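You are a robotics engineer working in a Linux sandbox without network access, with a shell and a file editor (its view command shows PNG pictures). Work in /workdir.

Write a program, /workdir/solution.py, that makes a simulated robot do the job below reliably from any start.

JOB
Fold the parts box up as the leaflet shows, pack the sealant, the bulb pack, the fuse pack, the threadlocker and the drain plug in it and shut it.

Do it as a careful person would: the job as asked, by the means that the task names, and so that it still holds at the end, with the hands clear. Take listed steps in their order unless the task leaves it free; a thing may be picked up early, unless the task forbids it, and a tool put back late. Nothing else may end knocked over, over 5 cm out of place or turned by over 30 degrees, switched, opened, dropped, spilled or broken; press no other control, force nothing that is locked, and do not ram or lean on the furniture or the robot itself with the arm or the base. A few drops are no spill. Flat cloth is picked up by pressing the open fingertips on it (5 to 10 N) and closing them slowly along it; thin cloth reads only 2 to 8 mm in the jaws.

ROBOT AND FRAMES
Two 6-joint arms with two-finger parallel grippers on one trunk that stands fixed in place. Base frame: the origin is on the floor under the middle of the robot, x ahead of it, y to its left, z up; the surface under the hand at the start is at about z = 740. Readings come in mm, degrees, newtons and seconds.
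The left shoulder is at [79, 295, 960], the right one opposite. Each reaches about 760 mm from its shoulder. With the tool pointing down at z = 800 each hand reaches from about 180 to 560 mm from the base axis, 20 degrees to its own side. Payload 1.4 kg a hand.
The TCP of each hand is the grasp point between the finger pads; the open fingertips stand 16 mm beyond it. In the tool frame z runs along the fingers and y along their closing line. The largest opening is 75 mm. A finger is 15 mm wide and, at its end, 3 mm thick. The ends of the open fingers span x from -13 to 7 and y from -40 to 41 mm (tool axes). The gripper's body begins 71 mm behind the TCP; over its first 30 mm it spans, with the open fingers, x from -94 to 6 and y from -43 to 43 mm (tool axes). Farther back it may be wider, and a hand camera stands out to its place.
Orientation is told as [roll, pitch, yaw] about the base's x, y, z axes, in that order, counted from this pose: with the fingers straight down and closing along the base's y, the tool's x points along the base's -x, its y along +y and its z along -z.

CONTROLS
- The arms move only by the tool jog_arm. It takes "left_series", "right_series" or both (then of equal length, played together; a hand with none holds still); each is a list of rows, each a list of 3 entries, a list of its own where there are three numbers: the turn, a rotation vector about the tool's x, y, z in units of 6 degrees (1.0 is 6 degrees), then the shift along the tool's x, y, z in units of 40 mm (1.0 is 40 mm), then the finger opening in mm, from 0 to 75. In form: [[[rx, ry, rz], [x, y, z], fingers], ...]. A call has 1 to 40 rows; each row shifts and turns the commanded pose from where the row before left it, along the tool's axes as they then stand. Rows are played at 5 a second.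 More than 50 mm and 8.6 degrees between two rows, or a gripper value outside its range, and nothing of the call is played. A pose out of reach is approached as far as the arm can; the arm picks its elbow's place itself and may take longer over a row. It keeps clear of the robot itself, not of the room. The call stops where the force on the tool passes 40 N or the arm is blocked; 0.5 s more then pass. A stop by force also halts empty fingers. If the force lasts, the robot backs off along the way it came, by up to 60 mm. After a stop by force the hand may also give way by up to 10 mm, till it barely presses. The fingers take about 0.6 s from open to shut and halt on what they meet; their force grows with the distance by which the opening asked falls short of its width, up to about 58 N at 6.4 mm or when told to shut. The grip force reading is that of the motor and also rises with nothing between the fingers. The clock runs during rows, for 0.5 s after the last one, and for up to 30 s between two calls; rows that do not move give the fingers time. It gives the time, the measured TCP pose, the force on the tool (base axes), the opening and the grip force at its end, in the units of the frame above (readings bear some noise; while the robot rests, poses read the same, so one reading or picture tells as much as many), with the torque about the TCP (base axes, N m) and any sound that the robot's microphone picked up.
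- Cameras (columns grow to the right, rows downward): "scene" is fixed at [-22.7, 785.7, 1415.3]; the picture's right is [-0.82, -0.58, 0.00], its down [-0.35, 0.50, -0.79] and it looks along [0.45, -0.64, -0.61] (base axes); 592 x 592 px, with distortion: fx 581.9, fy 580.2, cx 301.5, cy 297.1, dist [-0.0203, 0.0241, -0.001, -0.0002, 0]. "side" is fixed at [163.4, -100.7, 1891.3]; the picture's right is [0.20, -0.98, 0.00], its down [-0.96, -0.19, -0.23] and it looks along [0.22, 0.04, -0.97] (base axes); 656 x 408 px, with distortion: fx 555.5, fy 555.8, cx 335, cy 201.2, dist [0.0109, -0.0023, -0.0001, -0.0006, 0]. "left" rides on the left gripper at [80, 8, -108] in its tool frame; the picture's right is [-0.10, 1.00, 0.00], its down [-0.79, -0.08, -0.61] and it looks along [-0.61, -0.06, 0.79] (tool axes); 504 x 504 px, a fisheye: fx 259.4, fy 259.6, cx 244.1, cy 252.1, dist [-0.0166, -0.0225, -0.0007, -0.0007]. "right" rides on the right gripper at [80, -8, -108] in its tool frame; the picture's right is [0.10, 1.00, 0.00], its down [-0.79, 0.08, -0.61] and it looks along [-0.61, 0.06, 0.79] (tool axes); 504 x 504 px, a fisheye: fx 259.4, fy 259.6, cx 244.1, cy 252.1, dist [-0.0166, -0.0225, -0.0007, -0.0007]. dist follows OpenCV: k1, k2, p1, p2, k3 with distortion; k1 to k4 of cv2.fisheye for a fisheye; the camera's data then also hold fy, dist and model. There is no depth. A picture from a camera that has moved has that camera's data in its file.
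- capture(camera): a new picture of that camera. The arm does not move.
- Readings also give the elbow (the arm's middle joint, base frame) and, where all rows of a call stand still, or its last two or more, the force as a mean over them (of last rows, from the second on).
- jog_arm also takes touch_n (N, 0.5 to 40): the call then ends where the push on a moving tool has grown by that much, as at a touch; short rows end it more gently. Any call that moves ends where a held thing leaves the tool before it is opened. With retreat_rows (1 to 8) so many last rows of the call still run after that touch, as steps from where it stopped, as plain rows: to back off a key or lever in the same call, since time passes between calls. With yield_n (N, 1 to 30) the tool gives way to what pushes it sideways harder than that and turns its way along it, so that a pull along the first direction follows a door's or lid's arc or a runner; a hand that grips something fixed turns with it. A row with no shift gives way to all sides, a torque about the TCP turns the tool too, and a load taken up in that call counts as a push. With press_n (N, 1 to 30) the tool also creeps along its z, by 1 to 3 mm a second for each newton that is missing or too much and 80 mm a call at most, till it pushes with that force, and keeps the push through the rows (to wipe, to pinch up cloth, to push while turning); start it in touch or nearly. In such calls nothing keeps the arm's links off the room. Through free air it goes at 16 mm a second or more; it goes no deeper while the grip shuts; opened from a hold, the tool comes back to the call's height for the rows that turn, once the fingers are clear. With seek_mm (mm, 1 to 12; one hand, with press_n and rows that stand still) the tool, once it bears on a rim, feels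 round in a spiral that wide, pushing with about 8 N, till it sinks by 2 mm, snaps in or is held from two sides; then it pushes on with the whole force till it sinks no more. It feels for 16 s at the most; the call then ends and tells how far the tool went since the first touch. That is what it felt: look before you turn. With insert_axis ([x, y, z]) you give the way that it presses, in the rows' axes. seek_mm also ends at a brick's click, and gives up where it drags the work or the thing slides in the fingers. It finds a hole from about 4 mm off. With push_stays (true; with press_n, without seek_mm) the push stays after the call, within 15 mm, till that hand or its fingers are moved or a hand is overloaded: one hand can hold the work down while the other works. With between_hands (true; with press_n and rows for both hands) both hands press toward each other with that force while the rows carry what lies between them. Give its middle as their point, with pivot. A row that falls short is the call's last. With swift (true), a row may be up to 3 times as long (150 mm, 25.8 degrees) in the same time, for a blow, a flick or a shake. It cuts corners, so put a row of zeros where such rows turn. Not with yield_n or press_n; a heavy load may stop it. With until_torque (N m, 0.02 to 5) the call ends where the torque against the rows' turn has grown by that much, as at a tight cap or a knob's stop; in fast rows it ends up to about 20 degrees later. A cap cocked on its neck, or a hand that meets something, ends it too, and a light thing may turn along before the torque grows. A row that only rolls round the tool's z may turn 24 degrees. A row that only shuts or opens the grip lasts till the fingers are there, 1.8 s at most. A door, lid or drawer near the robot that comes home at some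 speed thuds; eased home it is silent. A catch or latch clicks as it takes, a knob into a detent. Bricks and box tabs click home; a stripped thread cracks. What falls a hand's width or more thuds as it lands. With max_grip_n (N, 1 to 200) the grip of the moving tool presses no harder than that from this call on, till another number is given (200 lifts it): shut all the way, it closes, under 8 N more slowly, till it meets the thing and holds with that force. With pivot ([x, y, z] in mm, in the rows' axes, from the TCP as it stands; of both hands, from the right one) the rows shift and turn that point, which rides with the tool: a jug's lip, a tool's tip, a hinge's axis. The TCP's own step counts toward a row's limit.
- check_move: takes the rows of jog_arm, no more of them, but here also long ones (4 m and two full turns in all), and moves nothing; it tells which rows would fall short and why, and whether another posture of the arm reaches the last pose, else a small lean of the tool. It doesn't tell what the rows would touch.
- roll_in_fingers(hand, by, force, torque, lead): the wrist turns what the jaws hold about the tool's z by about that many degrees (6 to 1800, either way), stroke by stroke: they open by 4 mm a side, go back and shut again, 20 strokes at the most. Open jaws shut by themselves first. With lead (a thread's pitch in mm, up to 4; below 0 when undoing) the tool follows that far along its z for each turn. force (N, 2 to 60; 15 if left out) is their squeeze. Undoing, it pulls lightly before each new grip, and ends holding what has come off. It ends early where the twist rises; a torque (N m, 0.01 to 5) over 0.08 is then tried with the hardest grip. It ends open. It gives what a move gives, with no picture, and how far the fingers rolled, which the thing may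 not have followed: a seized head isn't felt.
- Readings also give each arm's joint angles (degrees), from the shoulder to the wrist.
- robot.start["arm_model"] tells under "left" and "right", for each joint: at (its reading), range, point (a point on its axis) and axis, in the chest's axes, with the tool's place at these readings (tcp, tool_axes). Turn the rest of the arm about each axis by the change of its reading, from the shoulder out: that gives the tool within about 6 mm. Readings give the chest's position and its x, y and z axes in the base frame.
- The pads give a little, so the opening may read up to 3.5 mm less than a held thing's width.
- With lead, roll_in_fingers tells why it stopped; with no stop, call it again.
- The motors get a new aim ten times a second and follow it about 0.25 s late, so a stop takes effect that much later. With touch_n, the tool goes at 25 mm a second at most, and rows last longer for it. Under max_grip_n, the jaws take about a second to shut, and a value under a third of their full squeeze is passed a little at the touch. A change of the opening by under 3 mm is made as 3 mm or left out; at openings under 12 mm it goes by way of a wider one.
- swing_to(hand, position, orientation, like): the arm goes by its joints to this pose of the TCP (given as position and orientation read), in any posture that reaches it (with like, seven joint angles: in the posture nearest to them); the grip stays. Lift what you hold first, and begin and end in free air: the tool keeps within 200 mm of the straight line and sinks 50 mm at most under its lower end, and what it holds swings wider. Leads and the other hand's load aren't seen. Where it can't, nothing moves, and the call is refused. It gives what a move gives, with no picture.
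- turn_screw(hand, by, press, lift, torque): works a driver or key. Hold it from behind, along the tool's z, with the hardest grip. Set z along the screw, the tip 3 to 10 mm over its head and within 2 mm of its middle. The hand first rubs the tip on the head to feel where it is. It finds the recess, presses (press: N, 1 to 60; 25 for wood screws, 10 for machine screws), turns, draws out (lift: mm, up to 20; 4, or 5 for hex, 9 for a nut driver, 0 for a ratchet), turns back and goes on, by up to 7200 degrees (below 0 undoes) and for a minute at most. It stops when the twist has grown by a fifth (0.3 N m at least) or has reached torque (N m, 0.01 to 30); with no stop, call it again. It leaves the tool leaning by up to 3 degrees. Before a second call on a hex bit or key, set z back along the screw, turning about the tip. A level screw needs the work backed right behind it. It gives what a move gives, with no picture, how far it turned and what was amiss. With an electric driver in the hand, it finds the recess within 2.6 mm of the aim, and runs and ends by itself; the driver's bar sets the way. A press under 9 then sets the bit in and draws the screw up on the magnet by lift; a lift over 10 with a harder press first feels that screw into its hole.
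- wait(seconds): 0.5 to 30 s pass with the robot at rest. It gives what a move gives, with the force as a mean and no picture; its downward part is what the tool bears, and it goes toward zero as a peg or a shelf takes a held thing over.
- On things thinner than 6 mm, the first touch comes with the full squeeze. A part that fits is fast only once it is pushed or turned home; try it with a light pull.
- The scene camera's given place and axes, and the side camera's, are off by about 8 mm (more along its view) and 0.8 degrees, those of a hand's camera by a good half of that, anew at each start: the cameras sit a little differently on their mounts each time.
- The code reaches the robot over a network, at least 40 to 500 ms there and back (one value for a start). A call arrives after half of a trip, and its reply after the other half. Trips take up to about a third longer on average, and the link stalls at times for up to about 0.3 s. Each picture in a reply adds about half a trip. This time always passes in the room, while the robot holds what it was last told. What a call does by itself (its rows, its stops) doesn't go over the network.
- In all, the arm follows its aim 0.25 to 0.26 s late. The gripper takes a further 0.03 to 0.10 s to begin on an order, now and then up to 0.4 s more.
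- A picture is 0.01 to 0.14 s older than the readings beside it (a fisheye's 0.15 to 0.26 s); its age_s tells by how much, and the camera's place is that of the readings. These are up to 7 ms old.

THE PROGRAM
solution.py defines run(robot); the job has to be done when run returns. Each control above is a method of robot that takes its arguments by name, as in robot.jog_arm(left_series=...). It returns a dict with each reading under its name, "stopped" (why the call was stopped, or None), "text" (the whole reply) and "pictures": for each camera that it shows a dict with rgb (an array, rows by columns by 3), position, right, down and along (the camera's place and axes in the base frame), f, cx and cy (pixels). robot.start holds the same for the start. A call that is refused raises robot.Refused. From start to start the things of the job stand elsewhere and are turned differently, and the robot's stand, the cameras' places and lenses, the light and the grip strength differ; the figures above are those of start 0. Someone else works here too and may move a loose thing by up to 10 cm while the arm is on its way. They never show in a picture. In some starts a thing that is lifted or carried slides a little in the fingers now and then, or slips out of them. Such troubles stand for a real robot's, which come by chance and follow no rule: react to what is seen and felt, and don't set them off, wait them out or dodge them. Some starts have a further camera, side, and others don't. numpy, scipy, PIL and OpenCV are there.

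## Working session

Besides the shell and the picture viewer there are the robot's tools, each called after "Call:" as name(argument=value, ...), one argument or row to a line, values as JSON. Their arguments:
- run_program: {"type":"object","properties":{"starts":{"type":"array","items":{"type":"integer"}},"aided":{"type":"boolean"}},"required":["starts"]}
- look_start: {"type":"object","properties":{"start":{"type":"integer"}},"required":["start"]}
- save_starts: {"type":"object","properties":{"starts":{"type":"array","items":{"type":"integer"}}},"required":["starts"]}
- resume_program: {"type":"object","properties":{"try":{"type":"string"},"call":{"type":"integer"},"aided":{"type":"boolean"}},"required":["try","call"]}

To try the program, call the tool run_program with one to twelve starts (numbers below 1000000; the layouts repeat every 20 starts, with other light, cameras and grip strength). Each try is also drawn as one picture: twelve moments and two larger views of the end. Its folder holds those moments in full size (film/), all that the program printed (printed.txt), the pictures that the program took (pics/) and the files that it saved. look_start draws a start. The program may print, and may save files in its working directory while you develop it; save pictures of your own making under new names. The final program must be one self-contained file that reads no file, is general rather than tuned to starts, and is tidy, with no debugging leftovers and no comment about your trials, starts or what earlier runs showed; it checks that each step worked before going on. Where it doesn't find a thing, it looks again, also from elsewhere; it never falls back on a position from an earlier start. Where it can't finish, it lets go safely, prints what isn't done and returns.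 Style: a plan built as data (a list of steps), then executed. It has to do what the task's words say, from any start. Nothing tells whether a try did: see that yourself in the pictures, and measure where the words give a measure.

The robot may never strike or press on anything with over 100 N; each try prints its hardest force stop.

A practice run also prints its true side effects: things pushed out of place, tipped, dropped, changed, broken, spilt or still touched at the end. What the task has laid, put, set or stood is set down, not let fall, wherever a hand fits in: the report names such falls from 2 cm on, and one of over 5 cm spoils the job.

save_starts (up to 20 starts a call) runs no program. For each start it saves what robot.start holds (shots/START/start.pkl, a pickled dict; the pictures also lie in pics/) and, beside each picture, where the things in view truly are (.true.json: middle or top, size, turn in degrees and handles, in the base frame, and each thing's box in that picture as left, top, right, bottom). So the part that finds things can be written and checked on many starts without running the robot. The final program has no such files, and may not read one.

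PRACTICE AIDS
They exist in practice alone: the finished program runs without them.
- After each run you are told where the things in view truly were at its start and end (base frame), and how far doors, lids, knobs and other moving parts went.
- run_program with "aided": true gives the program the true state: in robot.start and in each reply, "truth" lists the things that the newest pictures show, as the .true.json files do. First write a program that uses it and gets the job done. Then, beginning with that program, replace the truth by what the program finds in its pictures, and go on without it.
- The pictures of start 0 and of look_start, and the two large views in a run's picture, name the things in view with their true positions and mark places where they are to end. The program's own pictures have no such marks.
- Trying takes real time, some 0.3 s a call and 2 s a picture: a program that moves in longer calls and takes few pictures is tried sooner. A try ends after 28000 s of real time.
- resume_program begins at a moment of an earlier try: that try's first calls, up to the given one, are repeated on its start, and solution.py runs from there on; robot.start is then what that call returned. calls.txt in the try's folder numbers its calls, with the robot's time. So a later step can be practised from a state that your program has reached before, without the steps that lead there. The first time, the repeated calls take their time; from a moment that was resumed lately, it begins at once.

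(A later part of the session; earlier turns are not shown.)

```bash
cd /workdir/dev; sed -n '/^\[24\]/,$p' ../runs/093_start20/notes.txt | cut -c1-230 | head -50; for s in 20 21 25 30; do echo "== $s"; grep -B1 -A1 "STOP\|  !" ../runs/093_start$s/notes.txt | cut -c1-170 | head -14; done; K=0 python cracks.py FS,NS 093
```

```text
[24] @490 t1034 pack the threadlocker [374, -43] -1
  #493 thre 0.63 at [587, 499] e[-2, 6] 0
  ! While trying to pack the threadlocker: the left arm does not reach [584. 503. 801.].
  FAILED
[24] @495 t1047 pack the threadlocker [374, -43] -1
  #497 thre 0.66 at [589, 494] e[0, 0] 0
  #502 thre 0.66 at [444, 470] e[-2, 3] 3
  #504 drai 0.87 at [560, 412] e[-3, 1] 0
  #506 thre 0.55 at [443, 469] e[-3, 2] -1
  #516 ok 122/0.95 e [-1, -4]
  #526 ok 129/0.98 e [0, -4]
[25] @526 t1106 pack the drain plug [374, -45] -1
  #529 drai 0.84 at [561, 410] e[-2, -1] 0
   SOUND 537 thud
   STOP 537 set_down:1877 stopped in row 5 (left hand): the held thing left the tool; the commanded pose is now the measured one
  ! While trying to pack the drain plug: a move was cut short: stopped in row 5 (left hand): the held thing left the tool; the commanded pose is now the measured one.
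  FAILED
[25] @539 t1132 pack the drain plug [374, -45] -1
  #543 drai 0.26 MISSED [502, 382, 750]
  #545 drai 0.17 MISSED [502, 382, 750]
  #569 drai 0.03 MISSED [502, 382, 750]
  ! While trying to pack the drain plug: the drain plug is not to be seen.
  FAILED
[25] @571 t1182 pack the drain plug [374, -45] -1
  #574 drai 0.26 MISSED [502, 382, 750]
  #576 drai 0.17 MISSED [502, 382, 750]
  #598 drai 0.02 MISSED [502, 382, 750]
  ! While trying to pack the drain plug: the drain plug is not to be seen.
  FAILED
[25] @600 t1236 pack the drain plug [374, -45] -1
  #603 drai 0.25 MISSED [502, 382, 750]
  #605 drai 0.18 MISSED [502, 382, 750]
  #627 drai 0.02 MISSED [502, 382, 750]
  ! While trying to pack the drain plug: the drain plug is not to be seen.
  FAILED
[25] @629 t1289 pack the drain plug [374, -45] -1
  #632 drai 0.24 MISSED [502, 382, 750]
  #634 drai 0.18 MISSED [502, 382, 750]
  #656 drai 0.01 MISSED [502, 382, 750]
  ! While trying to pack the drain plug: the drain plug is not to be seen.
  FAILED
== 20
[3] @144 t322 lift the far side [374, -40] 0
   STOP 150 break_crease:1423 stopped in row 14 (right hand): the force on the tool passed its limit at 40 N (the readings are from after the stop); the commanded pose is
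  ! While trying to lift the far side: a move was cut short: stopped in row 14 (right hand): the force on the tool passed its limit at 40 N (the readings are from after t
  #157 ok 188/1.00 FS11(12)
--
[3] @157 t348 lift the far side [363, -35] -3
   STOP 164 break_crease:1424 stopped in row 1 (right hand): the force on the tool passed its limit at 40 N (the readings are from after the stop); the commanded pose is 
  ! While trying to lift the far side: a move was cut short: stopped in row 1 (right hand): the force on the tool passed its limit at 40 N (the readings are from after th
  #171 ok 188/1.00 FS23(25)~4
--
[16] @336 t777 roll the inner wall in [375, -43] -1
   STOP 351 roll_front:1567 stopped in row 2 (right hand): the held thing left the tool; the commanded pose is now the measured one
     scores [80, 43]
--
== 21
  #462 thre 0.59 at [408, 475] e[-2, 2] -2
   STOP 469 carry:1863 stopped in row 4 (left hand): the held thing left the tool; the commanded pose is now the measured one
  ! While trying to pack the threadlocker: a move was cut short: stopped in row 4 (left hand): the held thing left the tool; the commanded pose is now the measured one.
  FAILED
== 25
[3] @103 t242 lift the far side [374, -32] 1
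   STOP 109 break_crease:1423 stopped in row 15 (right hand): the force on the tool passed its limit at 40 N (the readings are from after the stop); the commanded pose is
  ! While trying to lift the far side: a move was cut short: stopped in row 15 (right hand): the force on the tool passed its limit at 40 N (the readings are from after t
  #116 ok 196/0.97 e [-1, 4] FS14(15)
--
[16] @302 t719 roll the inner wall in [374, -34] -2
   STOP 316 roll_front:1567 stopped in row 2 (right hand): the held thing left the tool; the commanded pose is now the measured one
     scores [100, 54]
== 30
[3] @84 t214 lift the far side [373, -29] 0
   STOP 91 break_crease:1423 stopped in row 15 (right hand): the force on the tool passed its limit at 40 N (the readings are from after the stop); the commanded pose is 
  ! While trying to lift the far side: a move was cut short: stopped in row 15 (right hand): the force on the tool passed its limit at 40 N (the readings are from after t
  #98 ok 192/0.96 e [0, 4] FS6(7)
--
[16] @273 t671 roll the inner wall in [374, -26] -1
   STOP 288 roll_front:1567 stopped in row 2 (right hand): the held thing left the tool; the commanded pose is now the measured one
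     scores [99, 56]
far side
093.20 -12.2   3.2 z 1.3 dz-4.7 w69 g 0 F -5 | -9.8  -5.8 z-1.0 dz-3.2 w58 g17 F  0 |  0.3 -12.7 z 5.1 dz26.9 w48 g 0 F -1 | -0.2 -13.1 z 5.3 dz26.7 w48 g 0 F -1 | -1.3  -4.7 z 5.1 dz33.5 w60 g 0 F  1 |-49.0 -50.5 z52.0 dz31.2 w60 g 0 F  5 |-50.1 -51.6 z51.3 dz31.1 w60 g 0 F  4 |-49.8 -51.3 z51.2 dz31.1 w60 g 0 F -0 -> 12
093.20 -11.0   5.0 z 1.3 dz-4.1 w70 g 0 F -5 | -9.5  -6.5 z-0.8 dz-3.2 w56 g13 F  4 |-10.0 -27.1 z-5.1 dz31.1 w48 g12 F  9 | -2.1  -6.6 z 5.4 dz49.7 w70 g 0 F -1 | -1.7  -6.4 z 5.7 dz49.5 w70 g 0 F -3 | -1.6  -3.0 z 5.2 dz53.3 w74 g 0 F -3 |-59.9 -58.3 z39.6 dz50.3 w74 g 0 F  2 |-61.0 -59.2 z38.8 dz50.1 w74 g 0 F  3 |-60.8 -59.0 z38.6 dz50.1 w74 g 0 F -1 -> 25
093.21  -9.3   6.3 z-2.4 dz-3.5 w69 g 0 F -5 |-11.6  -1.4 z-3.7 dz-3.1 w64 g12 F  5 |-18.1 -43.2 z-6.9 dz22.1 w36 g 0 F  5 -> 14
093.23 -13.0   2.7 z 0.2 dz-4.3 w69 g 0 F -5 |-11.4  -5.9 z-1.3 dz-3.1 w59 g14 F  2 |-12.0 -28.4 z-3.9 dz31.6 w49 g15 F  9 -> 17
093.25 -13.1   2.3 z 1.9 dz-4.4 w69 g 0 F -7 |-11.1  -5.8 z-0.3 dz-3.1 w59 g14 F  5 | -0.7 -15.8 z 5.8 dz29.8 w49 g 0 F  0 | -0.8 -15.7 z 5.9 dz29.7 w49 g 0 F -2 | -2.0  -8.0 z 5.9 dz37.5 w60 g 0 F -1 |-54.3 -58.1 z48.4 dz34.8 w60 g 0 F  3 |-54.4 -58.2 z48.3 dz34.8 w60 g 0 F  3 |-54.1 -57.9 z48.1 dz34.8 w60 g 0 F  1 -> 15
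093.25 -13.5   2.3 z 1.8 dz-4.5 w69 g 0 F -8 |-10.3  -7.5 z-0.2 dz-3.1 w56 g15 F  5 |-10.4 -28.0 z-4.0 dz30.7 w47 g14 F 10 -> 27
093.30 -12.5   2.7 z-0.4 dz-4.2 w69 g 0 F -5 |-11.0  -5.2 z-2.2 dz-3.0 w59 g14 F  2 | -1.3 -26.8 z 5.0 dz20.5 w35 g 0 F -1 | -1.2 -26.7 z 5.2 dz20.5 w35 g 0 F -1 | -1.6 -18.1 z 4.9 dz28.1 w46 g 0 F -0 |-56.6 -71.2 z47.3 dz25.9 w47 g 0 F  4 |-56.9 -71.4 z47.1 dz25.9 w47 g 0 F  3 |-56.6 -71.1 z47.0 dz25.9 w47 g 0 F -0 -> 7
093.30 -11.8   3.9 z-0.1 dz-4.5 w69 g 0 F -5 | -9.2  -6.5 z-2.2 dz-3.1 w56 g16 F  5 |-11.5 -28.0 z-4.6 dz31.5 w49 g13 F  9 -> 22
093.31 -14.1   1.5 z-0.3 dz-4.9 w69 g 0 F -2 |-10.4  -5.6 z-2.0 dz-3.1 w58 g15 F  2 |-11.6 -27.9 z-4.2 dz31.9 w49 g14 F 11 -> 17
near side
093.20  -6.7   9.4 z 0.7 dz-2.2 w70 g 0 F -2 | -6.0   0.6 z 1.1 dz-2.1 w60 g12 F  6 | -2.8 -18.6 z 2.3 dz30.7 w48 g16 F  6 -> 17
093.21 -10.7   5.5 z 0.4 dz-2.6 w70 g 0 F  0 | -8.5  -0.7 z 0.4 dz-2.2 w61 g15 F  7 | -8.3 -22.2 z-0.0 dz31.4 w50 g 5 F  6 -> 17
093.23  -4.9  10.5 z 1.4 dz-1.9 w69 g 0 F -1 | -3.6   0.5 z 1.8 dz-1.8 w58 g15 F  7 | -1.2 -17.1 z 2.7 dz30.8 w49 g14 F  5 -> 16
093.25  -9.8   5.9 z 1.7 dz-4.5 w69 g 0 F  6 |-10.4  -2.7 z 1.9 dz-4.3 w61 g15 F  8 |-13.1 -44.1 z 2.6 dz16.0 w28 g 0 F  2 -> 8
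093.25  -8.5   6.2 z 1.8 dz-4.0 w68 g 0 F  6 | -9.0  -3.0 z 1.9 dz-4.0 w60 g16 F  9 | -7.6 -22.4 z 2.7 dz30.6 w49 g 7 F  8 -> 24
093.30  -9.2   6.1 z 1.0 dz-4.6 w69 g 0 F  5 |-10.1  -3.2 z 0.9 dz-3.9 w60 g16 F  9 | -6.1 -21.0 z 1.4 dz30.3 w49 g 4 F 10 -> 16
093.31  -7.5   8.7 z 0.6 dz-2.4 w70 g 0 F -0 | -5.2   0.4 z 0.5 dz-2.0 w59 g14 F 10 | -4.1 -21.2 z 0.7 dz29.2 w47 g 0 F  8 -> 16
```

```bash
cd /workdir/dev; cat > gp1.py <<'EOF'
"""grips: width and force along each carry"""
from lg import *
import os
for p in sys.argv[2:]:
  for d in sorted(glob.glob('/workdir/runs/'+p+'*')):
    if not os.path.exists(d+'/log2.pkl'): continue
    run=d.split('/')[-1];L=load2(run)
    for i,(n,k,r) in L.items():
        if n=='jog_arm' and k['at'].startswith('carry') and k.get('max_grip_n',200)<100:
            h='left' if 'left_series' in k else 'right';a=arms_of(k,r)[h];th=k['extra']['things'];name=min(th,key=lambda t:norm(th[t][:3,3]-a.pose[:3,3]))
            o=[];j=i;slip=False
            while j in L and L[j][1].get('max_grip_n')!=200:
                if L[j][0]=='jog_arm':
                    q=L[j][2];o.append(f"{q[h+'_grip_width']:.1f}/{q[h+'_finger_force']:.0f}"+(f" SLIP z{q[h+'_position'][2]-r[h+'_position'][2]:.0f} {q['stopped'][11:17]} t{q['clock']-r['clock']:.1f}" if q['stopped'] else ''));slip|=bool(q['stopped'])
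                j+=1
            if name.startswith(sys.argv[1]) or slip: print(run.replace('_start','.'),i,name[:4],h[0],'tip',np.round(apply(inverse(a.pose),th[name][:3,3]+12*Z)),*o[:3],o[-1] if len(o)>3 else '')
EOF
python gp1.py drain 081 083 085 093
```

```text
081.12 70 drai l tip [-3.  0.  7.] 20.0/11 20.0/11 20.0/11 20.0/11
081.12 420 seal r tip [ 0. -1. 10.] 29.4/12 29.4/12 11.2/0 SLIP z62 row 6  t4.4 
081.12 515 drai l tip [-0.  1. 10.] 20.6/9 20.6/9 20.6/9 20.4/8
081.13 70 drai l tip [-0. -0.  8.] 21.0/10 21.0/10 21.0/10 21.0/10
081.13 470 drai l tip [ 0. -0.  9.] 19.5/13 19.5/13 19.5/13 19.5/13
081.7 516 drai l tip [-2. -1.  8.] 21.1/8 21.1/8 21.1/8 21.1/8
081.8 51 drai l tip [ 0. -1.  7.] 21.0/8 21.0/7 21.0/7 21.0/8
081.8 452 drai l tip [-2.  1.  9.] 19.6/13 19.6/12 19.6/13 19.6/13
081.9 507 drai l tip [ 1. -2.  9.] 21.0/8 21.0/8 21.0/7 21.0/7
083.14 106 drai l tip [-2. -1.  8.] 21.2/6 21.2/6 21.2/7 21.2/6
083.14 492 drai l tip [-2.  1.  9.] 20.6/14 20.6/13 20.3/12 20.3/12
083.16 474 drai l tip [-2. -1.  8.] 20.8/7 20.8/6 20.8/7 20.8/6
083.18 71 seal r tip [-0. -1.  9.] 30.8/13 30.0/8 10.9/0 SLIP z38 row 17 t6.0 
083.18 498 drai l tip [-4. -2.  6.] 20.7/11 20.7/11 20.7/11 20.3/8
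083.19 431 drai l tip [ 2.  2. 11.] 19.6/15 19.6/15 19.6/14 19.6/14
083.2 69 drai l tip [-2. -1.  8.] 21.0/10 21.0/10 21.0/11 21.0/10
083.2 473 drai l tip [-4. -0.  7.] 21.0/14 21.0/14 21.0/13 21.0/14
083.4 470 drai l tip [-1. -1.  7.] 19.6/12 19.6/12 19.6/11 19.6/11
085.20 70 drai l tip [-2. -0.  7.] 20.0/7 20.0/6 20.0/6 20.0/7
085.21 51 drai l tip [ 0. -0.  8.] 20.8/8 20.8/7 20.8/7 20.8/7
085.21 512 drai l tip [-3. -2.  7.] 20.0/8 20.0/8 20.0/8 20.0/8
093.20 92 drai l tip [-2.  0.  7.] 21.0/13 21.0/13 21.0/12 21.0/12
093.20 535 drai l tip [-3. -3.  7.] 21.0/12 21.0/12 0.0/0 SLIP z101 row 5  t3.8 
093.21 51 drai l tip [-0.  0.  9.] 20.8/8 20.8/7 20.8/7 20.8/8
093.21 468 thre l tip [-3.  1.  7.] 31.6/12 14.6/0 SLIP z34 row 4  t2.2 
093.21 501 drai l tip [-2. -1.  8.] 19.7/12 19.7/12 19.7/12 19.7/12
093.23 439 drai l tip [-1. -1.  8.] 19.5/12 19.5/13 19.5/13 19.5/12
093.25 51 drai l tip [0. 1. 8.] 19.6/10 19.6/11 19.6/10 19.6/11
093.25 526 drai l tip [-1. -1.  8.] 19.6/13 19.6/13 19.6/13 19.6/13
093.30 466 drai l tip [-2. -2.  8.] 19.8/13 19.8/12 19.8/13 19.8/13
093.31 431 drai l tip [-1. -1.  9.] 19.7/12 19.7/11 19.7/12 19.7/12
```

```bash
cd /workdir/dev; python - <<'EOF'
from lg import *
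L=load2('093_start20');ims=[]
for i in (529,543,545):
    n,k,r=L[i];p=r['pictures']['left'];im=cv2.imdecode(p['rgb'],1)[...,::-1];t=[t for t in r['truth'] if t['name']=='drain plug'][0]
    a=arms_of(k)['left'];v=View(dict(p,rgb=im[...,::-1]),a.pose@a.camera,NO_BALLS)
    print({x:t[x] for x in t if x!='name'})
    bx=t.get('box') or t.get('boxes',{}).get('left');c=(np.array(bx[:2])+bx[2:])//2 if bx else None
    x,y=int(c[0]),int(c[1]);ims.append(cv2.resize(im[y-40:y+40,x-40:x+40],(320,320),interpolation=cv2.INTER_CUBIC))
cv2.imwrite('/workdir/v/m.png',cv2.hconcat(ims))
EOF
```

```text
{'centre': [563.0, 411.0, 751.0], 'size': [20.0, 20.0, 23.0], 'yaw': -26.0, 'tilt': 0, 'foot_top_z': [740.0, 763.0]}Traceback (most recent call last):
  File "<stdin>", line 8, in <module>
TypeError: 'NoneType' object is not subscriptable
```

```bash
cd /workdir/dev; sed -n '1,110p' ../src/p3_vision.py | grep -v "^$" | head -100
```

```text
# ---------------------------------------------------------------- pictures
def camera_pose(picture):
    axes = np.array([picture["right"], picture["down"], picture["along"]], float).T
    return frame(Rotation.from_matrix(axes).as_matrix(), picture["position"])
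def unit(vectors):
    return vectors / (np.linalg.norm(vectors, axis=-1, keepdims=True) + 1e-9)
def small_move(values, centre=np.zeros(3)):
    """A shift and a turn about `centre`, from six numbers."""
    R = turn(values[3:])
    return frame(R, centre - R @ centre + values[:3])
class View:
    """A picture, where it was taken from, and the balls of the robot that stand in its way."""
    def __init__(self, picture, pose, balls):
        self.lens, self.pose, self.eye = picture, pose, pose[:3, 3]
        self.balls = balls[np.linalg.norm(balls[:, :3] - self.eye, axis=1) > balls[:, 3] + 22]
        rgb = cv2.GaussianBlur(picture["rgb"].astype(np.float32), (0, 0), 0.6) + 8
        red, green, blue = np.log(rgb).transpose(2, 0, 1)
        self.light, self.warm, self.green = np.log(rgb.mean(axis=2)), red - blue, green - (red + blue) / 2
    def pixels(self, points):
        x, y, z = np.moveaxis(apply(inverse(self.pose), points), -1, 0)
        k = self.lens["dist"]
        if self.lens["model"] == "fisheye":
            radius = np.hypot(x, y) + 1e-9
            angle = np.minimum(1.5, np.arctan2(radius, z))
            scale = angle * np.polyval([*k[3::-1], 1], angle ** 2) / radius
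            u, v = x * scale, y * scale
        else:
            x, y = np.clip([x, y] / np.maximum(z, 1), -2, 2)
            square = x * x + y * y
            scale = np.polyval([k[4], k[1], k[0], 1], square)
            u = x * scale + 2 * k[2] * x * y + k[3] * (square + 2 * x * x)
            v = y * scale + 2 * k[3] * x * y + k[2] * (square + 2 * y * y)
        return np.stack([self.lens["f"] * u + self.lens["cx"], self.lens["fy"] * v + self.lens["cy"]], axis=-1)
    def shows(self, points):
        """Which of the points (n, 3) lie in the picture and are not hidden by the robot."""
        pixels, sight = self.pixels(points), points - self.eye
        far = np.linalg.norm(sight, axis=1)
        shown = ((pixels > 3) & (pixels < vec(*self.light.shape[::-1]) - 4)).all(axis=1)
        shown &= sight @ self.pose[:3, 2] > 0.47 * far
        sight = sight / far[:, None]
        for *centre, radius in self.balls:
            along = sight @ (centre - self.eye)
            shown &= (along < 0) | (along > far + radius) | (norm(centre - self.eye) ** 2 - along ** 2 > (radius + 3) ** 2)
        for low, high in [CHEST_PLATE]:
            first, last = np.sort([(low - self.eye) / (sight + 1e-9), (high - self.eye) / (sight + 1e-9)], axis=0)
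            shown &= np.maximum(0, first.max(axis=1)) > np.minimum(far, last.min(axis=1))
        return shown
    @staticmethod
    def values(image, pixels):
        flat = pixels.reshape(len(pixels), -1, 2).astype(np.float32)
        return cv2.remap(image, flat, None, cv2.INTER_LINEAR, borderMode=cv2.BORDER_REPLICATE).reshape(pixels.shape[:-1])
# ---------------------------------------------------------------- finding the box by its edges
# How an edge shows: card against grey, a dashed cut, card against card, the dark line of a flat crease.
OUTLINE, FLUTES, SHADE, CREASE = range(4)
PANEL_NAMES = list(PANELS)
Edges = namedtuple("Edges", "panel point along outward kind")
def rim_pieces(length=9.0):
    """Short pieces of every panel's rim: the panel, the panel joined on there or -1, the middle, the way out."""
    pieces = []
    for index, (name, panel) in enumerate(PANELS.items()):
        kin = [other for other in PANELS if other == panel.parent or PANELS[other].parent == name]
        for a, b in zip(panel.outline, np.roll(panel.outline, -1, axis=0)):
            count, out = int(norm(b - a) / length), unit(vec(b[1] - a[1], a[0] - b[0]))
            out = -out if inside_outline(((a + b) / 2 + 0.5 * out)[None], panel.outline)[0] else out
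            for point in (a + (b - a) * (k + 0.5) / count for k in range(count)):
                joined = [other for other in kin if inside_outline((point + out)[None], PANELS[other].outline)[0]]
                pieces.append((index, PANEL_NAMES.index(joined[0]) if joined else -1, *point, CARD / 2, *out, 0))
    pieces = np.array(pieces)
    return pieces[:, 0].astype(int), pieces[:, 1].astype(int), pieces[:, 2:5], pieces[:, 5:]
RIM_PANEL, RIM_JOINED, RIM_POINT, RIM_OUT = rim_pieces()
def placed(frames, panel, points, share=1.0):
    """Points (share 1) or directions (share 0) of panels, in the base frame."""
    return np.einsum("nij,nj->ni", frames[panel, :3, :3], points) + share * frames[panel, :3, 3]
def first_panel(frames, eye, points, skip=-1):
    """The first panel on the line of sight through each point, or -1, and how far beyond the point it lies."""
    far = np.linalg.norm(points - eye, axis=1)
    found, beyond = np.full(len(points), -1), np.full(len(points), np.inf)
    for index, panel in enumerate(PANELS.values()):
        start = apply(inverse(frames[index]), eye)
        sight = (points - eye) @ frames[index, :3, :3]
        share = (CARD / 2 - start[2]) / (sight[:, 2] + 1e-9)
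        hit = start[:2] + share[:, None] * sight[:, :2]
        near = (hit > panel.outline.min(axis=0)).all(axis=1) & (hit < panel.outline.max(axis=0)).all(axis=1)
        near = np.flatnonzero(near & (share > 0) & ((share - 1) * far < beyond) & (index != skip))
        near = near[inside_outline(hit[near], panel.outline)]
        found[near], beyond[near] = index, (share[near] - 1) * far[near]
    return found, beyond
```

```bash
cd /workdir/dev; sed -n '/^Ground/,/^def search_box/p' ../src/p3_vision.py | grep -v "^$"; grep -n "^def \|^FAR_TABLE" lg.py ../src/p3_vision.py | cut -c1-120
```

```text
Ground = namedtuple("Ground", "shown light warm green")
class Grid:
    """Points of the table at even steps, from `low` to `high`."""
    def __init__(self, low, high, step):
        self.step = step
        x, y = np.meshgrid(*(np.arange(a, b, step) for a, b in zip(low, high)), indexing="ij")
        self.points = np.dstack([x, y, np.full(x.shape, TABLE)])
    def laid(self, view, height=0.0):
        """The view laid onto the grid, at that height over the table."""
        points = self.points + height * Z
        shown = view.shows(points.reshape(-1, 3)).reshape(points.shape[:2]) & (unit(points - view.eye)[..., 2] < -0.25)
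        pixels = view.pixels(points)
        return Ground(shown, *(view.values(image, pixels) for image in (view.light, view.warm, view.green)))
    def ground(self, view, height=0.0):
        """The same, with the bare table's shade and colour taken out."""
        shown, *layers = self.laid(view, height)
        return Ground(shown, *(layer - bare for layer, bare in zip(layers, table_colour(view))))
    def stamp(self, shapes, half):
        """A picture of convex shapes (points from the middle, and a value), each drawn over those before."""
        count = int(half / self.step)
        picture = np.zeros((2 * count + 1, 2 * count + 1), np.float32)
        for points, value in shapes:
            corners = np.int32(16 * (points[:, 1::-1] / self.step + count))
            cv2.fillConvexPoly(picture, cv2.convexHull(corners), value, shift=4)
        return picture
    def best_match(self, pose, yaws, score_of):
        """Turns and shifts a pose to where `score_of` (a turned pose, to a score for each grid point) is highest."""
        best = -np.inf, pose
        for yaw in yaws:
            turned = about(pose[:3, 3], Z, yaw) @ pose
            score = score_of(turned)
            if score.max() > best[0]:
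                best = score.max(), frame(turned[:3, :3], self.points[np.unravel_index(score.argmax(), score.shape)])
        return best
WHOLE_TABLE = Grid((120, -690), (840, 690), 3.0)
FAR_TABLE = Grid((170, -690), (840, 690), 3.0)
SURE_TABLE = Grid((300, -520), (700, 520), 12.0)
def table_colour(view):
    shown, *layers = SURE_TABLE.laid(view)
    if shown.sum() < 20:
        return 0, 0, 0
    warm, far = abs(layers[1]), np.linalg.norm(SURE_TABLE.points - view.eye, axis=2)
    grey = shown & (warm <= np.percentile(warm[shown], 15) + 0.08)
    return [np.median(layer[grey & (far <= np.median(far[grey]))]) for layer in layers]
def matched(evidence, stamp):
    return cv2.filter2D(np.float32(evidence), -1, np.float32(stamp), borderType=cv2.BORDER_CONSTANT)
def shadow_of(points, view):
    """Where the lines of sight through the points meet the table."""
    sight = points - view.eye
    return view.eye + sight * ((TABLE - view.eye[2]) / np.minimum(sight[:, 2:], -20))
def corners_of(low, high):
    return np.array([[x, y, z] for x in (low[0], high[0]) for y in (low[1], high[1]) for z in (low[2], high[2])], float)
def search_box(box, views, yaws):
lg.py:4:def load2(run):
lg.py:6:def arms_of(k,r=None):
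lg.py:12:def view_at(e):
lg.py:16:def truth_box(e):
../src/p3_vision.py:3:def camera_pose(picture):
../src/p3_vision.py:8:def unit(vectors):
../src/p3_vision.py:12:def small_move(values, centre=np.zeros(3)):
../src/p3_vision.py:73:def rim_pieces(length=9.0):
../src/p3_vision.py:91:def placed(frames, panel, points, share=1.0):
../src/p3_vision.py:96:def first_panel(frames, eye, points, skip=-1):
../src/p3_vision.py:112:def visible_edges(frames, view):
../src/p3_vision.py:139:def edge_strength(frames, view, edges, reach):
../src/p3_vision.py:157:def edge_score(box, view, reach=2):
../src/p3_vision.py:169:def fit_box(box, view, leeway, reaches=(14, 9, 6, 4, 3)):
../src/p3_vision.py:212:def search_crease(box, view, name, low, high):
../src/p3_vision.py:219:def fit_creases(box, view, state):
../src/p3_vision.py:277:FAR_TABLE = Grid((170, -690), (840, 690), 3.0)
../src/p3_vision.py:281:def table_colour(view):
../src/p3_vision.py:290:def matched(evidence, stamp):
../src/p3_vision.py:294:def shadow_of(points, view):
../src/p3_vision.py:300:def corners_of(low, high):
../src/p3_vision.py:304:def search_box(box, views, yaws):
../src/p3_vision.py:318:def middle_of(grounds, layer):
../src/p3_vision.py:324:def outlined(pose, near, far, half):
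../src/p3_vision.py:331:def find_stand(views):
../src/p3_vision.py:346:def find_table_edge(views):
../src/p3_vision.py:361:def slab(near, far, half, low, high):
../src/p3_vision.py:365:def drum(radius, low, high):
../src/p3_vision.py:369:def carton(length, width, height, hue, band):
../src/p3_vision.py:390:def hue_share(kind, ground):
../src/p3_vision.py:397:def fit_thing(kind, views, near, yaw=None):
../src/p3_vision.py:423:def search_thing(kind, views, grid, taken=(), tries=5):
```

```bash
cd /workdir/dev; cat > zm1.py <<'EOF'
"""zm1.py RUN name calls... : zooms on a thing"""
from lg import *
def zoom(L,i,name,half=36,size=288,t=None):
    n,k,r=L[i];v=view_at(L[i]);t=t or [t for t in r['truth'] if t['name']==name][0]
    x,y=v.pixels(np.array([t['centre']]))[0];im=cv2.getRectSubPix(np.ascontiguousarray(v.lens['rgb'][...,::-1]),(2*half,2*half),(float(x),float(y)))
    return cv2.resize(im,(size,size),interpolation=cv2.INTER_CUBIC),t
if __name__=='__main__':
    L=load2(sys.argv[1]);ims=[]
    for i in map(int,sys.argv[3:]):
        im,t=zoom(L,i,sys.argv[2]);ims.append(im);print({x:t[x] for x in t if x!='name'})
    cv2.imwrite('/workdir/v/m.png',cv2.hconcat(ims))
EOF
python zm1.py 093_start20 "drain plug" 529 543 545
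```

```text
{'centre': [563.0, 411.0, 751.0], 'size': [20.0, 20.0, 23.0], 'yaw': -26.0, 'tilt': 0, 'foot_top_z': [740.0, 763.0]}
{'centre': [502.0, 382.0, 750.0], 'size': [20.0, 20.0, 23.0], 'yaw': -177.0, 'tilt': 104, 'foot_top_z': [737.0, 762.0]}
{'centre': [502.0, 382.0, 750.0], 'size': [20.0, 20.0, 23.0], 'yaw': -177.0, 'tilt': 104, 'foot_top_z': [737.0, 762.0]}
```

View /workdir/v/m.png

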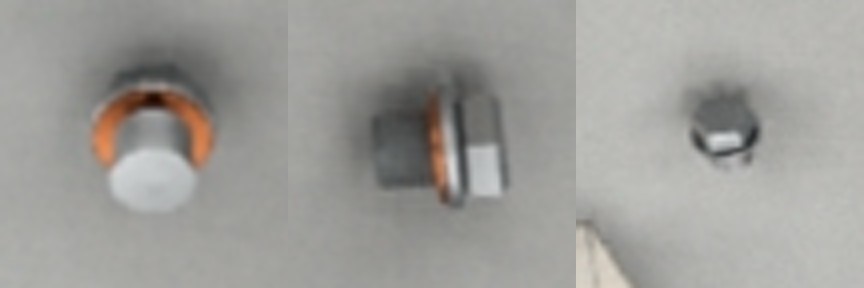

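```bash
cd /workdir/dev; grep -n "CHEST_PLATE" ../src/*.py | cut -c1-160; grep -n "def gap_to_block" -A8 ../src/p1_geometry.py; sed -n '/^def search_box/,/^def outlined/p' ../src/p3_vision.py; cat lg.py | sed -n 4,16p | cut -c1-260
```

```text
../src/p1_geometry.py:130:CHEST_PLATE = (vec(-200, -430, 800), vec(150, 430, 850))
../src/p3_vision.py:54:        for low, high in [CHEST_PLATE]:
../src/p4_motion.py:60:        return min(gap_to_block(gripper, *CHEST_PLATE) - 20, gap_to_block(rest, *CHEST_PLATE) - 13)
207:def gap_to_block(balls, low, high, pose=None):
208-    centres = balls[:, :3] if pose is None else apply(inverse(pose), balls[:, :3])
209-    outside = np.maximum(0, np.maximum(low - centres, centres - high))
210-    return float((np.linalg.norm(outside, axis=1) - balls[:, 3]).min())
211-
212-
def search_box(box, views, yaws):
    """The place on the table where the box's outline best covers what has the card's colour in the views."""
    grounds = [WHOLE_TABLE.ground(view) for view in views]
    cards = [np.where((g.warm > 0.25) & (g.warm < 1.0) & (abs(g.green) < 0.2), 1, -1) * g.shown for g in grounds]

    def score_of(pose):
        panels = [apply(T, np.pad(panel.outline, ((0, 0), (0, 1))))
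                  for panel, T in zip(PANELS.values(), Box(pose, box.angles).frames())]
        stamps = [WHOLE_TABLE.stamp([(shadow_of(points, view) - pose[:3, 3], 1) for points in panels], 375) for view in views]
        return sum(map(matched, cards, stamps))

    return Box(WHOLE_TABLE.best_match(box.pose, yaws, score_of)[1], box.angles)


def middle_of(grounds, layer):
    """The median of one layer over the views that show each point."""
    stack = np.ma.array([layer(ground) for ground in grounds], mask=[~ground.shown for ground in grounds])
    return np.ma.median(stack, axis=0).filled(0)


def outlined(pose, near, far, half):
def load2(run):
    d=sorted(glob.glob('/workdir/runs/'+run) or glob.glob('/workdir/runs/'+run+'*'))[-1];base,log=pickle.load(open(d+'/log2.pkl','rb'));return {base+i:e for i,e in enumerate(log) if i}
def arms_of(k,r=None):
    out={}
    for h,x in k['extra']['arms'].items():
        a=Arm.__new__(Arm);a.name=h;a.side=SIDE[h];a.__dict__.update(x);a.load=NO_BALLS;a.usual=joints_for(a.side,frame(FINGERS_DOWN,(345,295*a.side,935)))[0];a.set_errors(x['errors']);out[h]=a
        if r and h+'_position' in r: a.note(r)
    return out
def view_at(e):
    n,k,r=e;A=arms_of(k);a=A[k['camera']];p=dict(r['pictures'][a.name]);p['rgb']=cv2.imdecode(p['rgb'],1)
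    a.read=joints_for(a.side,camera_pose(p)@inverse(a.told_camera))[0]
    return view_of(Shot(a,p,{x:(x.read,x.width) for x in A.values()}))
def truth_box(e):
```

```bash
cd /workdir/dev; sed -n 1,16p ../src/p1_geometry.py | grep import; cat > e92.py <<'EOF'
from ed import *
cut('p3','''        for low, high in [CHEST_PLATE]:''','''    @staticmethod
    def values''','''        return shown & ~self.hidden_by(points, *CHEST_PLATE)

    def hidden_by(self, points, low, high, pose=None):
        """Which of the points lie in or behind a block."""
        eye, points = (self.eye, points) if pose is None else (apply(inverse(pose), each) for each in (self.eye, points))
        first, last = np.sort([(corner - eye) / (points - eye + 1e-9) for corner in (low, high)], axis=0)
        return np.maximum(0, first.max(axis=1)) <= np.minimum(1, last.min(axis=1))

''')
p='/workdir/src/p3_vision.py';s=open(p).read().rstrip('\n')+'''


def search_speck(views, grid, box, blocks):
    """How much the best spot off the blocks looks like a small steel thing that lies anyhow, and its pose.
    Such a thing is grey on the card, and darker than the table."""
    def spread(image, by, how):
        return how(np.float32(image), size=2 * round(by / grid.step) + 1)

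    odd, seen = 0, 0
    for view in views:
        ground, behind = grid.ground(view, 10), shadow_of((grid.points + 10 * Z).reshape(-1, 3), view)
        panel, beyond = (each.reshape(ground.shown.shape) for each in first_panel(box.frames(), view.eye, behind))
        hidden = np.any([view.hidden_by(behind, low - 4, high + 4, pose) for low, high, pose in blocks], axis=0)
        card = panel >= 0
        plain = spread(card, 3, ndimage.minimum_filter) == spread(card, 3, ndimage.maximum_filter)
        plain &= ground.shown & ~hidden.reshape(card.shape) & (beyond > -25)
        around = spread(spread(ground.light, 16, ndimage.maximum_filter), 16, ndimage.minimum_filter)
        odd += plain * np.clip(np.where(card, 1.6 - 4 * ground.warm, 4 * (around - ground.light) - 0.2), 0, 1)
        seen += plain * 1.0
    disc, ring = (grid.stamp([(drum(outer, 0, 0), 1), (drum(inner, 0, 0), 0)], 32) for inner, outer in ((0, 11), (19, 30)))
    inside, outside = (matched(odd, stamp) / np.maximum(matched(seen, stamp), 0.8 * stamp.sum()) for stamp in (disc, ring))
    return grid.best_match(frame(), [0], lambda _: inside - 2 * outside)


''';open(p,'w').write(s)
EOF
python e92.py; grep -n "ndimage" ../src/p1_geometry.py || sed -i 's/^from scipy.optimize/from scipy import ndimage\nfrom scipy.optimize/' ../src/p1_geometry.py
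cat > sp1.py <<'EOF'
"""sp1.py RUN calls... : speck search on single views and all together"""
from lg import *
from zm1 import zoom
def one(L,calls,hide=False):
    k=L[calls[0]][1];t=[t for i in calls for t in L[i][2]['truth'] if t['name']=='drain plug']
    c=vec(*t[0]['centre']) if t else k['extra']['things']['drain plug'][:3,3]
    blocks=[thing_block(n,p) for n,p in k['extra']['things'].items() if n!='drain plug']+[(vec(-900,-900,0),vec(195,900,740),None)]
    if hide: blocks.append((c-18,c+18,None))
    q,P=search_speck([view_at(L[i]) for i in calls],Grid(c[:2]-150,c[:2]+150,1.5),k['extra']['box'],blocks)
    return f"{q:.2f} {np.round(P[:2,3]-c[:2]).astype(int)}"
if __name__=='__main__':
    L=load2(sys.argv[1]);calls=list(map(int,sys.argv[2:]));t=time.time()
    for cs in [[c] for c in calls]+[calls]: print(cs,one(L,cs),'without',one(L,cs,True))
    print(time.time()-t)
EOF
python sp1.py 093_start20 543 545; python sp1.py 093_start20 529
```

```text
import itertools
import math
import re
from collections import namedtuple
from contextlib import suppress
import cv2
import numpy as np
from scipy.optimize import least_squares
from scipy.spatial.transform import Rotation
[543] 0.81 [ 2 -3] without 0.74 [  81 -116]
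[545] 0.79 [-14   3] without 0.58 [-141 -114]
[543, 545] 0.62 [-3  2] without 0.58 [-141 -114]
0.9742894172668457
[529] 0.83 [ -4 -10] without 0.30 [ 81 -46]
[529] 0.83 [ -4 -10] without 0.30 [ 81 -46]
0.47925901412963867
```

```bash
cd /workdir/dev; grep "^\[25\]" ../runs/093_start2[13]/notes.txt; python - <<'EOF'
from ed import *
sub('/workdir/dev/dj.py',"things=dict(b.things))","things=dict(b.things),fixtures=b.fixtures,edge=b.table_edge)")
sub('p5','''    def sees_box(self, view, states):''','''    def views_round(self, arm, point):
        """Pictures of a place from up to three sides."""
        def tightness(pose):
            q, margin = arm.reach(pose)
            return -min(0, margin - 2, *self.room(arm, q, 14))

        views = []
        for yaw in (0, -55, 55):
            x, y, _ = point * (1, arm.side, 1) + rz(yaw) @ X * 10
            pose = min((looking(arm, np.clip(x, 300, far), np.clip(y, -20, 500), height, yaw, 15, 0)
                        for height in (130, 170, 210) for far in (540, 480, 420)), key=tightness)
            if tightness(pose) < 8:
                self.travel(arm, Way(pose, 14), still=2)
                views.append(view_of(self.shoot(arm)))
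        return views

    def sees_box(self, view, states):''')
EOF
cat > dp1.py <<'EOF'
from dj import *
def probe(job,places):
    b=job.bench;pk=job.packer;tap=b.hands.robot;name='drain plug';arm=b.arms['left'];job.let_go();b.go_to(b.arms['right'],*PARKED)
    for x,y,h in places:
        cs=[c for c in sorted(pk.picks(name),key=lambda p:p[0]-min(8,p[1])) if c[2].arm is arm]
        if not cs: print('no pick');return
        pick=cs[0][2].pick;P=b.things[name]
        b.travel(arm,Way(pk.over(arm,pick,P),44));pk.lower(arm,pick,pk.opening(name,P)+6)
        b.move(arm,Way(pick,0,trim=arm.lean),still=4,max_grip_n=10);w=arm.width;b.things.pop(name)
        b.move(arm,Way(shifted(pick,80*Z)),step=10)
        p=apply(b.box.pose,(x,y,h));b.travel(arm,Way(hand_pose(p,-20,40,15)),still=1)
        b.move(arm,Way(arm.aim,40),still=8,max_grip_n=200)
        b.things[name]=frame(None,(*p[:2],TABLE));n=tap.n
        b.views_round(arm,p);t=tap.truth[name];b.things[name]=frame(None,(*t['centre'][:2],TABLE))
        print(w,[tap.base+i for i,e in enumerate(tap.log) if tap.base+i>n and e[0]=='capture'],r1(apply(inverse(b.box.pose),t['centre'])),t['tilt'])
EOF
```

```text
../runs/093_start21/notes.txt:[25] @493 t1048 pack the drain plug [377, -20] -1
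../runs/093_start23/notes.txt:[25] @427 t920 pack the drain plug [373, -28] -2
```

```bash
cd /workdir; printf "import sys; sys.path.insert(0,'/workdir/dev')\nfrom dp1 import *\ndef run(robot): dev_run(robot,resume=('093_start23',427),plan=lambda j:probe(j,[(60,400,70),(20,345,80),(10,230,80),(40,170,80),(-10,125,90),(135,130,80),(-40,22,80)]),finish=False)\n" > solution.py
```

```text
(no output)
```

Call:
resume_program(
  try="093_start23",
  call=427,
  aided=true,
)

```text
start 23: the program ran to its end; ended at 934 s after 7 calls; force stops 0; side effects: none; picture: runs/094_start23/film.png
truly, at the start (base frame, mm): parts box middle [343.0, -167.0, 741.0], turned 3.0 degrees; sealant middle [563.0, -510.0, 751.0], turned 130.0 degrees; parts box inside top [343.0, -165.0, 743.0], turned 3.0 degrees; bulb pack middle [400.0, -453.0, 751.0], turned -69.0 degrees; fuse pack middle [684.0, -387.0, 749.0], turned 164.0 degrees; threadlocker middle [479.0, 202.0, 750.0], turned 177.0 degrees; drain plug middle [560.0, 269.0, 751.0], turned 148.0 degrees; parts box inner wall middle [350.0, -334.0, 741.0], turned to -0.0 degrees (shut 90.0, open 0.0); parts box wall top middle [349.0, -305.0, 741.0], turned to -0.0 degrees (shut 90.0, open 0.0); parts box front wall middle [348.0, -275.0, 741.0], turned to -0.0 degrees (shut 90.0, open 0.0); parts box right front ear middle [476.0, -269.0, 741.0], turned to -0.0 degrees (shut 90.0, open 0.0); parts box left front ear middle [220.0, -280.0, 741.0], turned to -0.0 degrees (shut 90.0, open 0.0); parts box right side middle [471.0, -161.0, 741.0], turned to 0.0 degrees (shut 90.0, open 0.0); parts box left side middle [215.0, -172.0, 741.0], turned to 0.0 degrees (shut 90.0, open 0.0); parts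 box lid flap middle [330.0, 143.0, 741.0], turned to 0.0 degrees (shut 90.0, open 0.0); parts box back wall middle [338.0, -59.0, 741.0], turned to -0.0 degrees (shut 90.0, open 0.0)
truly, at the end (base frame, mm): parts box middle [373.0, -26.0, 741.0], turned -2.0 degrees; sealant middle [360.0, 31.0, 754.0], turned 178.0 degrees; parts box inside top [373.0, -25.0, 743.0], turned -2.0 degrees; bulb pack middle [376.0, -47.0, 754.0], turned 88.0 degrees; fuse pack middle [323.0, -43.0, 752.0], turned 178.0 degrees; threadlocker middle [429.0, -8.0, 753.0], turned 88.0 degrees; drain plug middle [633.0, 204.0, 751.0], turned 150.0 degrees; parts box right lid wing middle [475.0, 185.0, 762.0], turned to 98.5 degrees (shut 90.0, open 0.0); parts box lid flap middle [384.0, 272.0, 761.0], turned to 61.2 degrees (shut 90.0, open 0.0); parts box lid middle [381.0, 185.0, 742.0], turned to -0.0 degrees (shut 90.0, open 0.0); parts box right back ear middle [448.0, 51.0, 768.0], turned to 86.2 degrees (shut 90.0, open 0.0); parts box back wall middle [377.0, 82.0, 742.0], turned to 0.0 degrees (shut 90.0, open 0.0); parts box wall top middle [370.0, -105.0, 795.0], turned to 89.7 degrees (shut 90.0, open 0.0); parts box right side middle [474.0, -30.0, 768.0], turned to 90.6 degrees (shut 90.0, open 0.0); parts box front wall middle [370.0, -108.0, 768.0], turned to 89.5 degrees (shut 90.0, open 0.0); parts box left front ear middle [298.0, -102.0, 768.0], turned to 89.6 degrees (shut 90.0, open 0.0)
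truly, parts that move: parts box inner wall turns from 90 (shut) to 0 (open) degrees: -0 at the start, -0 to 110.5 on the way, 89.5 at the end; parts box wall top turns from 90 (shut) to 0 (open) degrees: -0 at the start, -0 to 97.4 on the way, 89.7 at the end; parts box front wall turns from 90 (shut) to 0 (open) degrees: -0 at the start, -0.1 to 90.5 on the way, 89.5 at the end; parts box right front ear turns from 90 (shut) to 0 (open) degrees: -0 at the start, -68.2 to 151.4 on the way, 89.6 at the end; parts box left front ear turns from 90 (shut) to 0 (open) degrees: -0 at the start, -66.9 to 151.1 on the way, 89.6 at the end; parts box right side turns from 90 (shut) to 0 (open) degrees: 0 at the start, 0 to 158.9 on the way, 90.6 at the end; parts box left side turns from 90 (shut) to 0 (open) degrees: 0 at the start, 0 to 158.8 on the way, 90 at the end; parts box lid flap turns from 90 (shut) to 0 (open) degrees: 0 at the start, 0 to 108.8 on the way, 61.2 at the end
^^^^^^^^^^^^^^^^^^^^^^^^^^^^^^^^^^^^^^^^^^^^^^^^
  File "/workdir/dev/dp1.py", line 10, in probe
    b.move(arm,Way(shifted(pick,80*Z)),step=10)
    ~~~~~~^^^^^^^^^^^^^^^^^^^^^^^^^^^^^^^^^^^^^
  File "/tmp/all_4315.py", line 1146, in move
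    self.hands.move({arm: ways}, **options)
    ~~~~~~~~~~~~~~~^^^^^^^^^^^^^^^^^^^^^^^^
  File "/tmp/all_4315.py", line 1012, in move
    queues = {arm: arm.commands(ways, step, rotation) for arm, ways in paths.items()}
                   ~~~~~~~~~~~~^^^^^^^^^^^^^^^^^^^^^^
  File "/tmp/all_4315.py", line 939, in commands
    torque = jacobian(self.side, self.joints(way.pose), way.at).T @ np.asarray(way.force, float)
                                 ~~~~~~~~~~~^^^^^^^^^^
  File "/tmp/all_4315.py", line 931, in joints
    raise Trouble(f"the {self.name} arm does not reach {np.round(pose[:3, 3])}")
lib.Trouble: the left arm does not reach [601. 231. 841.]

fails [] left None t 934
```

```bash
cd /workdir; grep -A4 "^\[25\]" runs/093_start23/notes.txt; grep "drai" runs/093_start23/notes.txt | head -4 | cut -c1-250; sed -i 's/shifted(pick,80\*Z)/shifted(pick,34*Z)/' dev/dp1.py; sed -i "s/'093_start23',427/'093_start21',493/" solution.py
```

```text
[25] @427 t920 pack the drain plug [373, -28] -2
  #429 drai 0.81 at [636, 206] e[3, 2] 0
  #431 drai 0.68 at [637, 204] e[4, 0] 0
[26] @451 t955 lift the lid [374, -26] -2
  #465 ok 117/0.89 BW15
  stand [585, -120] edge 189.0 station [374, -38] {'seal': [562, -510], 'bulb': [401, -456], 'fuse': [679, -384], 'thre': [497, 202], 'drai': [562, 270]}
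  #45 drai 0.92 at [604, 231] e[-22, 21] 0
[25] @427 t920 pack the drain plug [373, -28] -2
  #429 drai 0.81 at [636, 206] e[3, 2] 0
```

Call:
resume_program(
  try="093_start21",
  call=493,
  aided=true,
)

```text
start 21: the program ran to its end; ended at 1346 s after 120 calls; force stops 0; side effects: kit drain plug was dropped, not set down; drain plug was let fall 6 cm into its place; picture: runs/095_start21/film.png
truly, at the start (base frame, mm): parts box middle [320.0, -111.0, 741.0], turned 9.0 degrees; sealant middle [536.0, -402.0, 751.0], turned 80.0 degrees; parts box inside top [320.0, -110.0, 743.0], turned 9.0 degrees; bulb pack middle [217.0, -377.0, 751.0], turned 62.0 degrees; fuse pack middle [498.0, -258.0, 749.0], turned -137.0 degrees; threadlocker middle [394.0, 454.0, 750.0], turned 131.0 degrees; drain plug middle [405.0, 257.0, 751.0], turned -119.0 degrees; parts box wall top middle [342.0, -248.0, 741.0], turned to -0.0 degrees (shut 90.0, open 0.0); parts box front wall middle [337.0, -218.0, 741.0], turned to -0.0 degrees (shut 90.0, open 0.0); parts box inner wall middle [347.0, -277.0, 741.0], turned to -0.0 degrees (shut 90.0, open 0.0); parts box left front ear middle [211.0, -238.0, 741.0], turned to -0.0 degrees (shut 90.0, open 0.0); parts box back wall middle [302.0, -5.0, 741.0], turned to -0.0 degrees (shut 90.0, open 0.0); parts box lid middle [286.0, 97.0, 741.0], turned to 0.0 degrees (shut 90.0, open 0.0); parts box left lid wing middle [169.0, 81.0, 741.0], turned to 0.0 degrees (shut 90.0, open 0.0); parts box left back ear middle [176.0, -26.0, 741.0], turned to 0.0 degrees (shut 90.0, open 0.0); parts box left side middle [193.0, -132.0, 741.0], turned to 0.0 degrees (shut 90.0, open 0.0)
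truly, at the end (base frame, mm): parts box middle [378.0, -17.0, 741.0], turned -1.0 degrees; sealant middle [365.0, 37.0, 754.0], turned -1.0 degrees; parts box inside top [378.0, -15.0, 743.0], turned -1.0 degrees; bulb pack middle [386.0, -40.0, 754.0], turned 89.0 degrees; fuse pack middle [336.0, -40.0, 752.0], turned -177.0 degrees; threadlocker middle [432.0, 5.0, 753.0], turned 89.0 degrees; drain plug middle [365.0, 9.0, 753.0], turned -63.0 degrees; parts box left back ear middle [307.0, 64.0, 768.0], turned to 86.6 degrees (shut 90.0, open 0.0); parts box left side middle [277.0, -16.0, 768.0], turned to 90.1 degrees (shut 90.0, open 0.0); parts box wall top middle [377.0, -95.0, 795.0], turned to 89.9 degrees (shut 90.0, open 0.0); parts box inner wall middle [377.0, -92.0, 768.0], turned to 89.3 degrees (shut 90.0, open 0.0); parts box left front ear middle [305.0, -94.0, 768.0], turned to 89.6 degrees (shut 90.0, open 0.0); parts box front wall middle [377.0, -99.0, 768.0], turned to 89.5 degrees (shut 90.0, open 0.0); parts box right back ear middle [451.0, 61.0, 768.0], turned to 89.2 degrees (shut 90.0, open 0.0); parts box back wall middle [379.0, 91.0, 741.0], turned to 0.0 degrees (shut 90.0, open 0.0); parts box right side middle [479.0, -18.0, 768.0], turned to 90.8 degrees (shut 90.0, open 0.0)
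truly, parts that move: parts box wall top turns from 90 (shut) to 0 (open) degrees: -0 at the start, -0 to 97.3 on the way, 89.9 at the end; parts box front wall turns from 90 (shut) to 0 (open) degrees: -0 at the start, -0.1 to 90.5 on the way, 89.5 at the end; parts box inner wall turns from 90 (shut) to 0 (open) degrees: -0 at the start, -0.1 to 111.4 on the way, 89.3 at the end; parts box left front ear turns from 90 (shut) to 0 (open) degrees: -0 at the start, -70.3 to 151 on the way, 89.6 at the end; parts box back wall turns from 90 (shut) to 0 (open) degrees: -0 at the start, -0.8 to 0.7 on the way, 0 at the end; parts box lid turns from 90 (shut) to 0 (open) degrees: 0 at the start, -0.1 to 0.8 on the way, 0 at the end; parts box left lid wing turns from 90 (shut) to 0 (open) degrees: 0 at the start, 0 to 172 on the way, 97.2 at the end; parts box left back ear turns from 90 (shut) to 0 (open) degrees: 0 at the start, -71.4 to 155.7 on the way, 86.6 at the end
19.4 [505, 507, 509] [199, 396, 10] 105
26.5 [521, 523, 525] [-13, 364, 10] 90
20.0 [537, 539, 541] [43, 226, 13] 105
25.9 [553, 555, 557] [43, 121, 13] 105
19.4 [570, 572, 574] [15, 119, 13] 105
26.2 [590, 592, 594] [78, 140, 13] 105
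25.7 [609, 611, 613] [-12, 29, 13] 105
fails [] left None t 1345
```

```bash
cd /workdir/dev; cat > sp1.py <<'EOF'
"""speck search on single views and all together"""
from lg import *
from zm1 import zoom
import lib
SETS={'095_start21':[[505,507,509],[521,523,525],[537,539,541],[553,555,557],[570,572,574],[590,592,594],[609,611,613]]}
def one(L,calls,c,hide=False,pic=None):
    k=L[calls[0]][1];X=k['extra']
    blocks=[thing_block(n,p) for n,p in X['things'].items() if n!='drain plug']+[(vec(-900,-900,0),vec(max(189,X['edge']),900,737),None)]+X['fixtures']
    if hide: blocks.append((c-16,c+16,None))
    g=Grid(c[:2]-180,c[:2]+180,1.5);m=lib.matched;ev=[]
    lib.matched=lambda a,b:ev.append(a) or m(a,b)
    q,P=search_speck([view_at(L[i]) for i in calls],g,X['box'],blocks);lib.matched=m
    if pic is not None: pic.append(np.uint8(np.dstack([90*(ev[1]==0)+0*ev[0],255*ev[0]/np.maximum(ev[1],1),255*ev[0]/np.maximum(ev[1],1)])))
    return f"{q:.2f} {np.round(P[:2,3]-c[:2]).astype(int)}"
if __name__=='__main__':
    pic=[];zs=[]
    for run,sets in SETS.items():
        L=load2(run)
        for calls in sets:
            t=[t for i in calls for t in L[i][2]['truth'] if t['name']=='drain plug'][-1];c=vec(*t['centre'])
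            print(calls[0],*[one(L,[i],c) for i in calls],'| all',one(L,calls,c,pic=pic),'| without',one(L,calls,c,True))
            zs.append(cv2.vconcat([zoom(L,i,'',30,120,t)[0] for i in calls[:2]]))
    pic.append(pic[0]*0);cv2.imwrite('/workdir/v/m.png',cv2.vconcat([cv2.hconcat(pic[:4]),cv2.hconcat(pic[4:8]),cv2.hconcat(zs[:7]+[zs[0]*0])]))
EOF
python sp1.py
```

```text
505 0.79 [-16  -2] 0.83 [-10   4] 0.91 [-10   2] | all 0.89 [-10   3] | without 0.49 [-129  -92]
521 0.75 [-8 -2] 0.68 [-2  3] 0.82 [-4 -4] | all 0.71 [-6 -2] | without 0.52 [-57 -56]
537 0.63 [6 0] 0.60 [ 3 -4] 0.69 [3 2] | all 0.59 [3 0] | without 0.37 [ 136 -112]
553 0.77 [ 3 -2] 0.83 [ 2 -6] 0.71 [3 2] | all 0.72 [ 2 -2] | without 0.40 [ 136 -170]
570 0.75 [4 0] 0.82 [ 2 -4] 0.75 [3 2] | all 0.72 [ 3 -2] | without 0.46 [-116  118]
590 0.65 [4 0] 0.67 [ 0 -4] 0.70 [2 2] | all 0.62 [2 0] | without 0.38 [ -48 -138]
609 0.69 [8 2] 0.50 [-100   28] 0.50 [-98  28] | all 0.87 [ 6 -3] | without 0.48 [-96  30]
```

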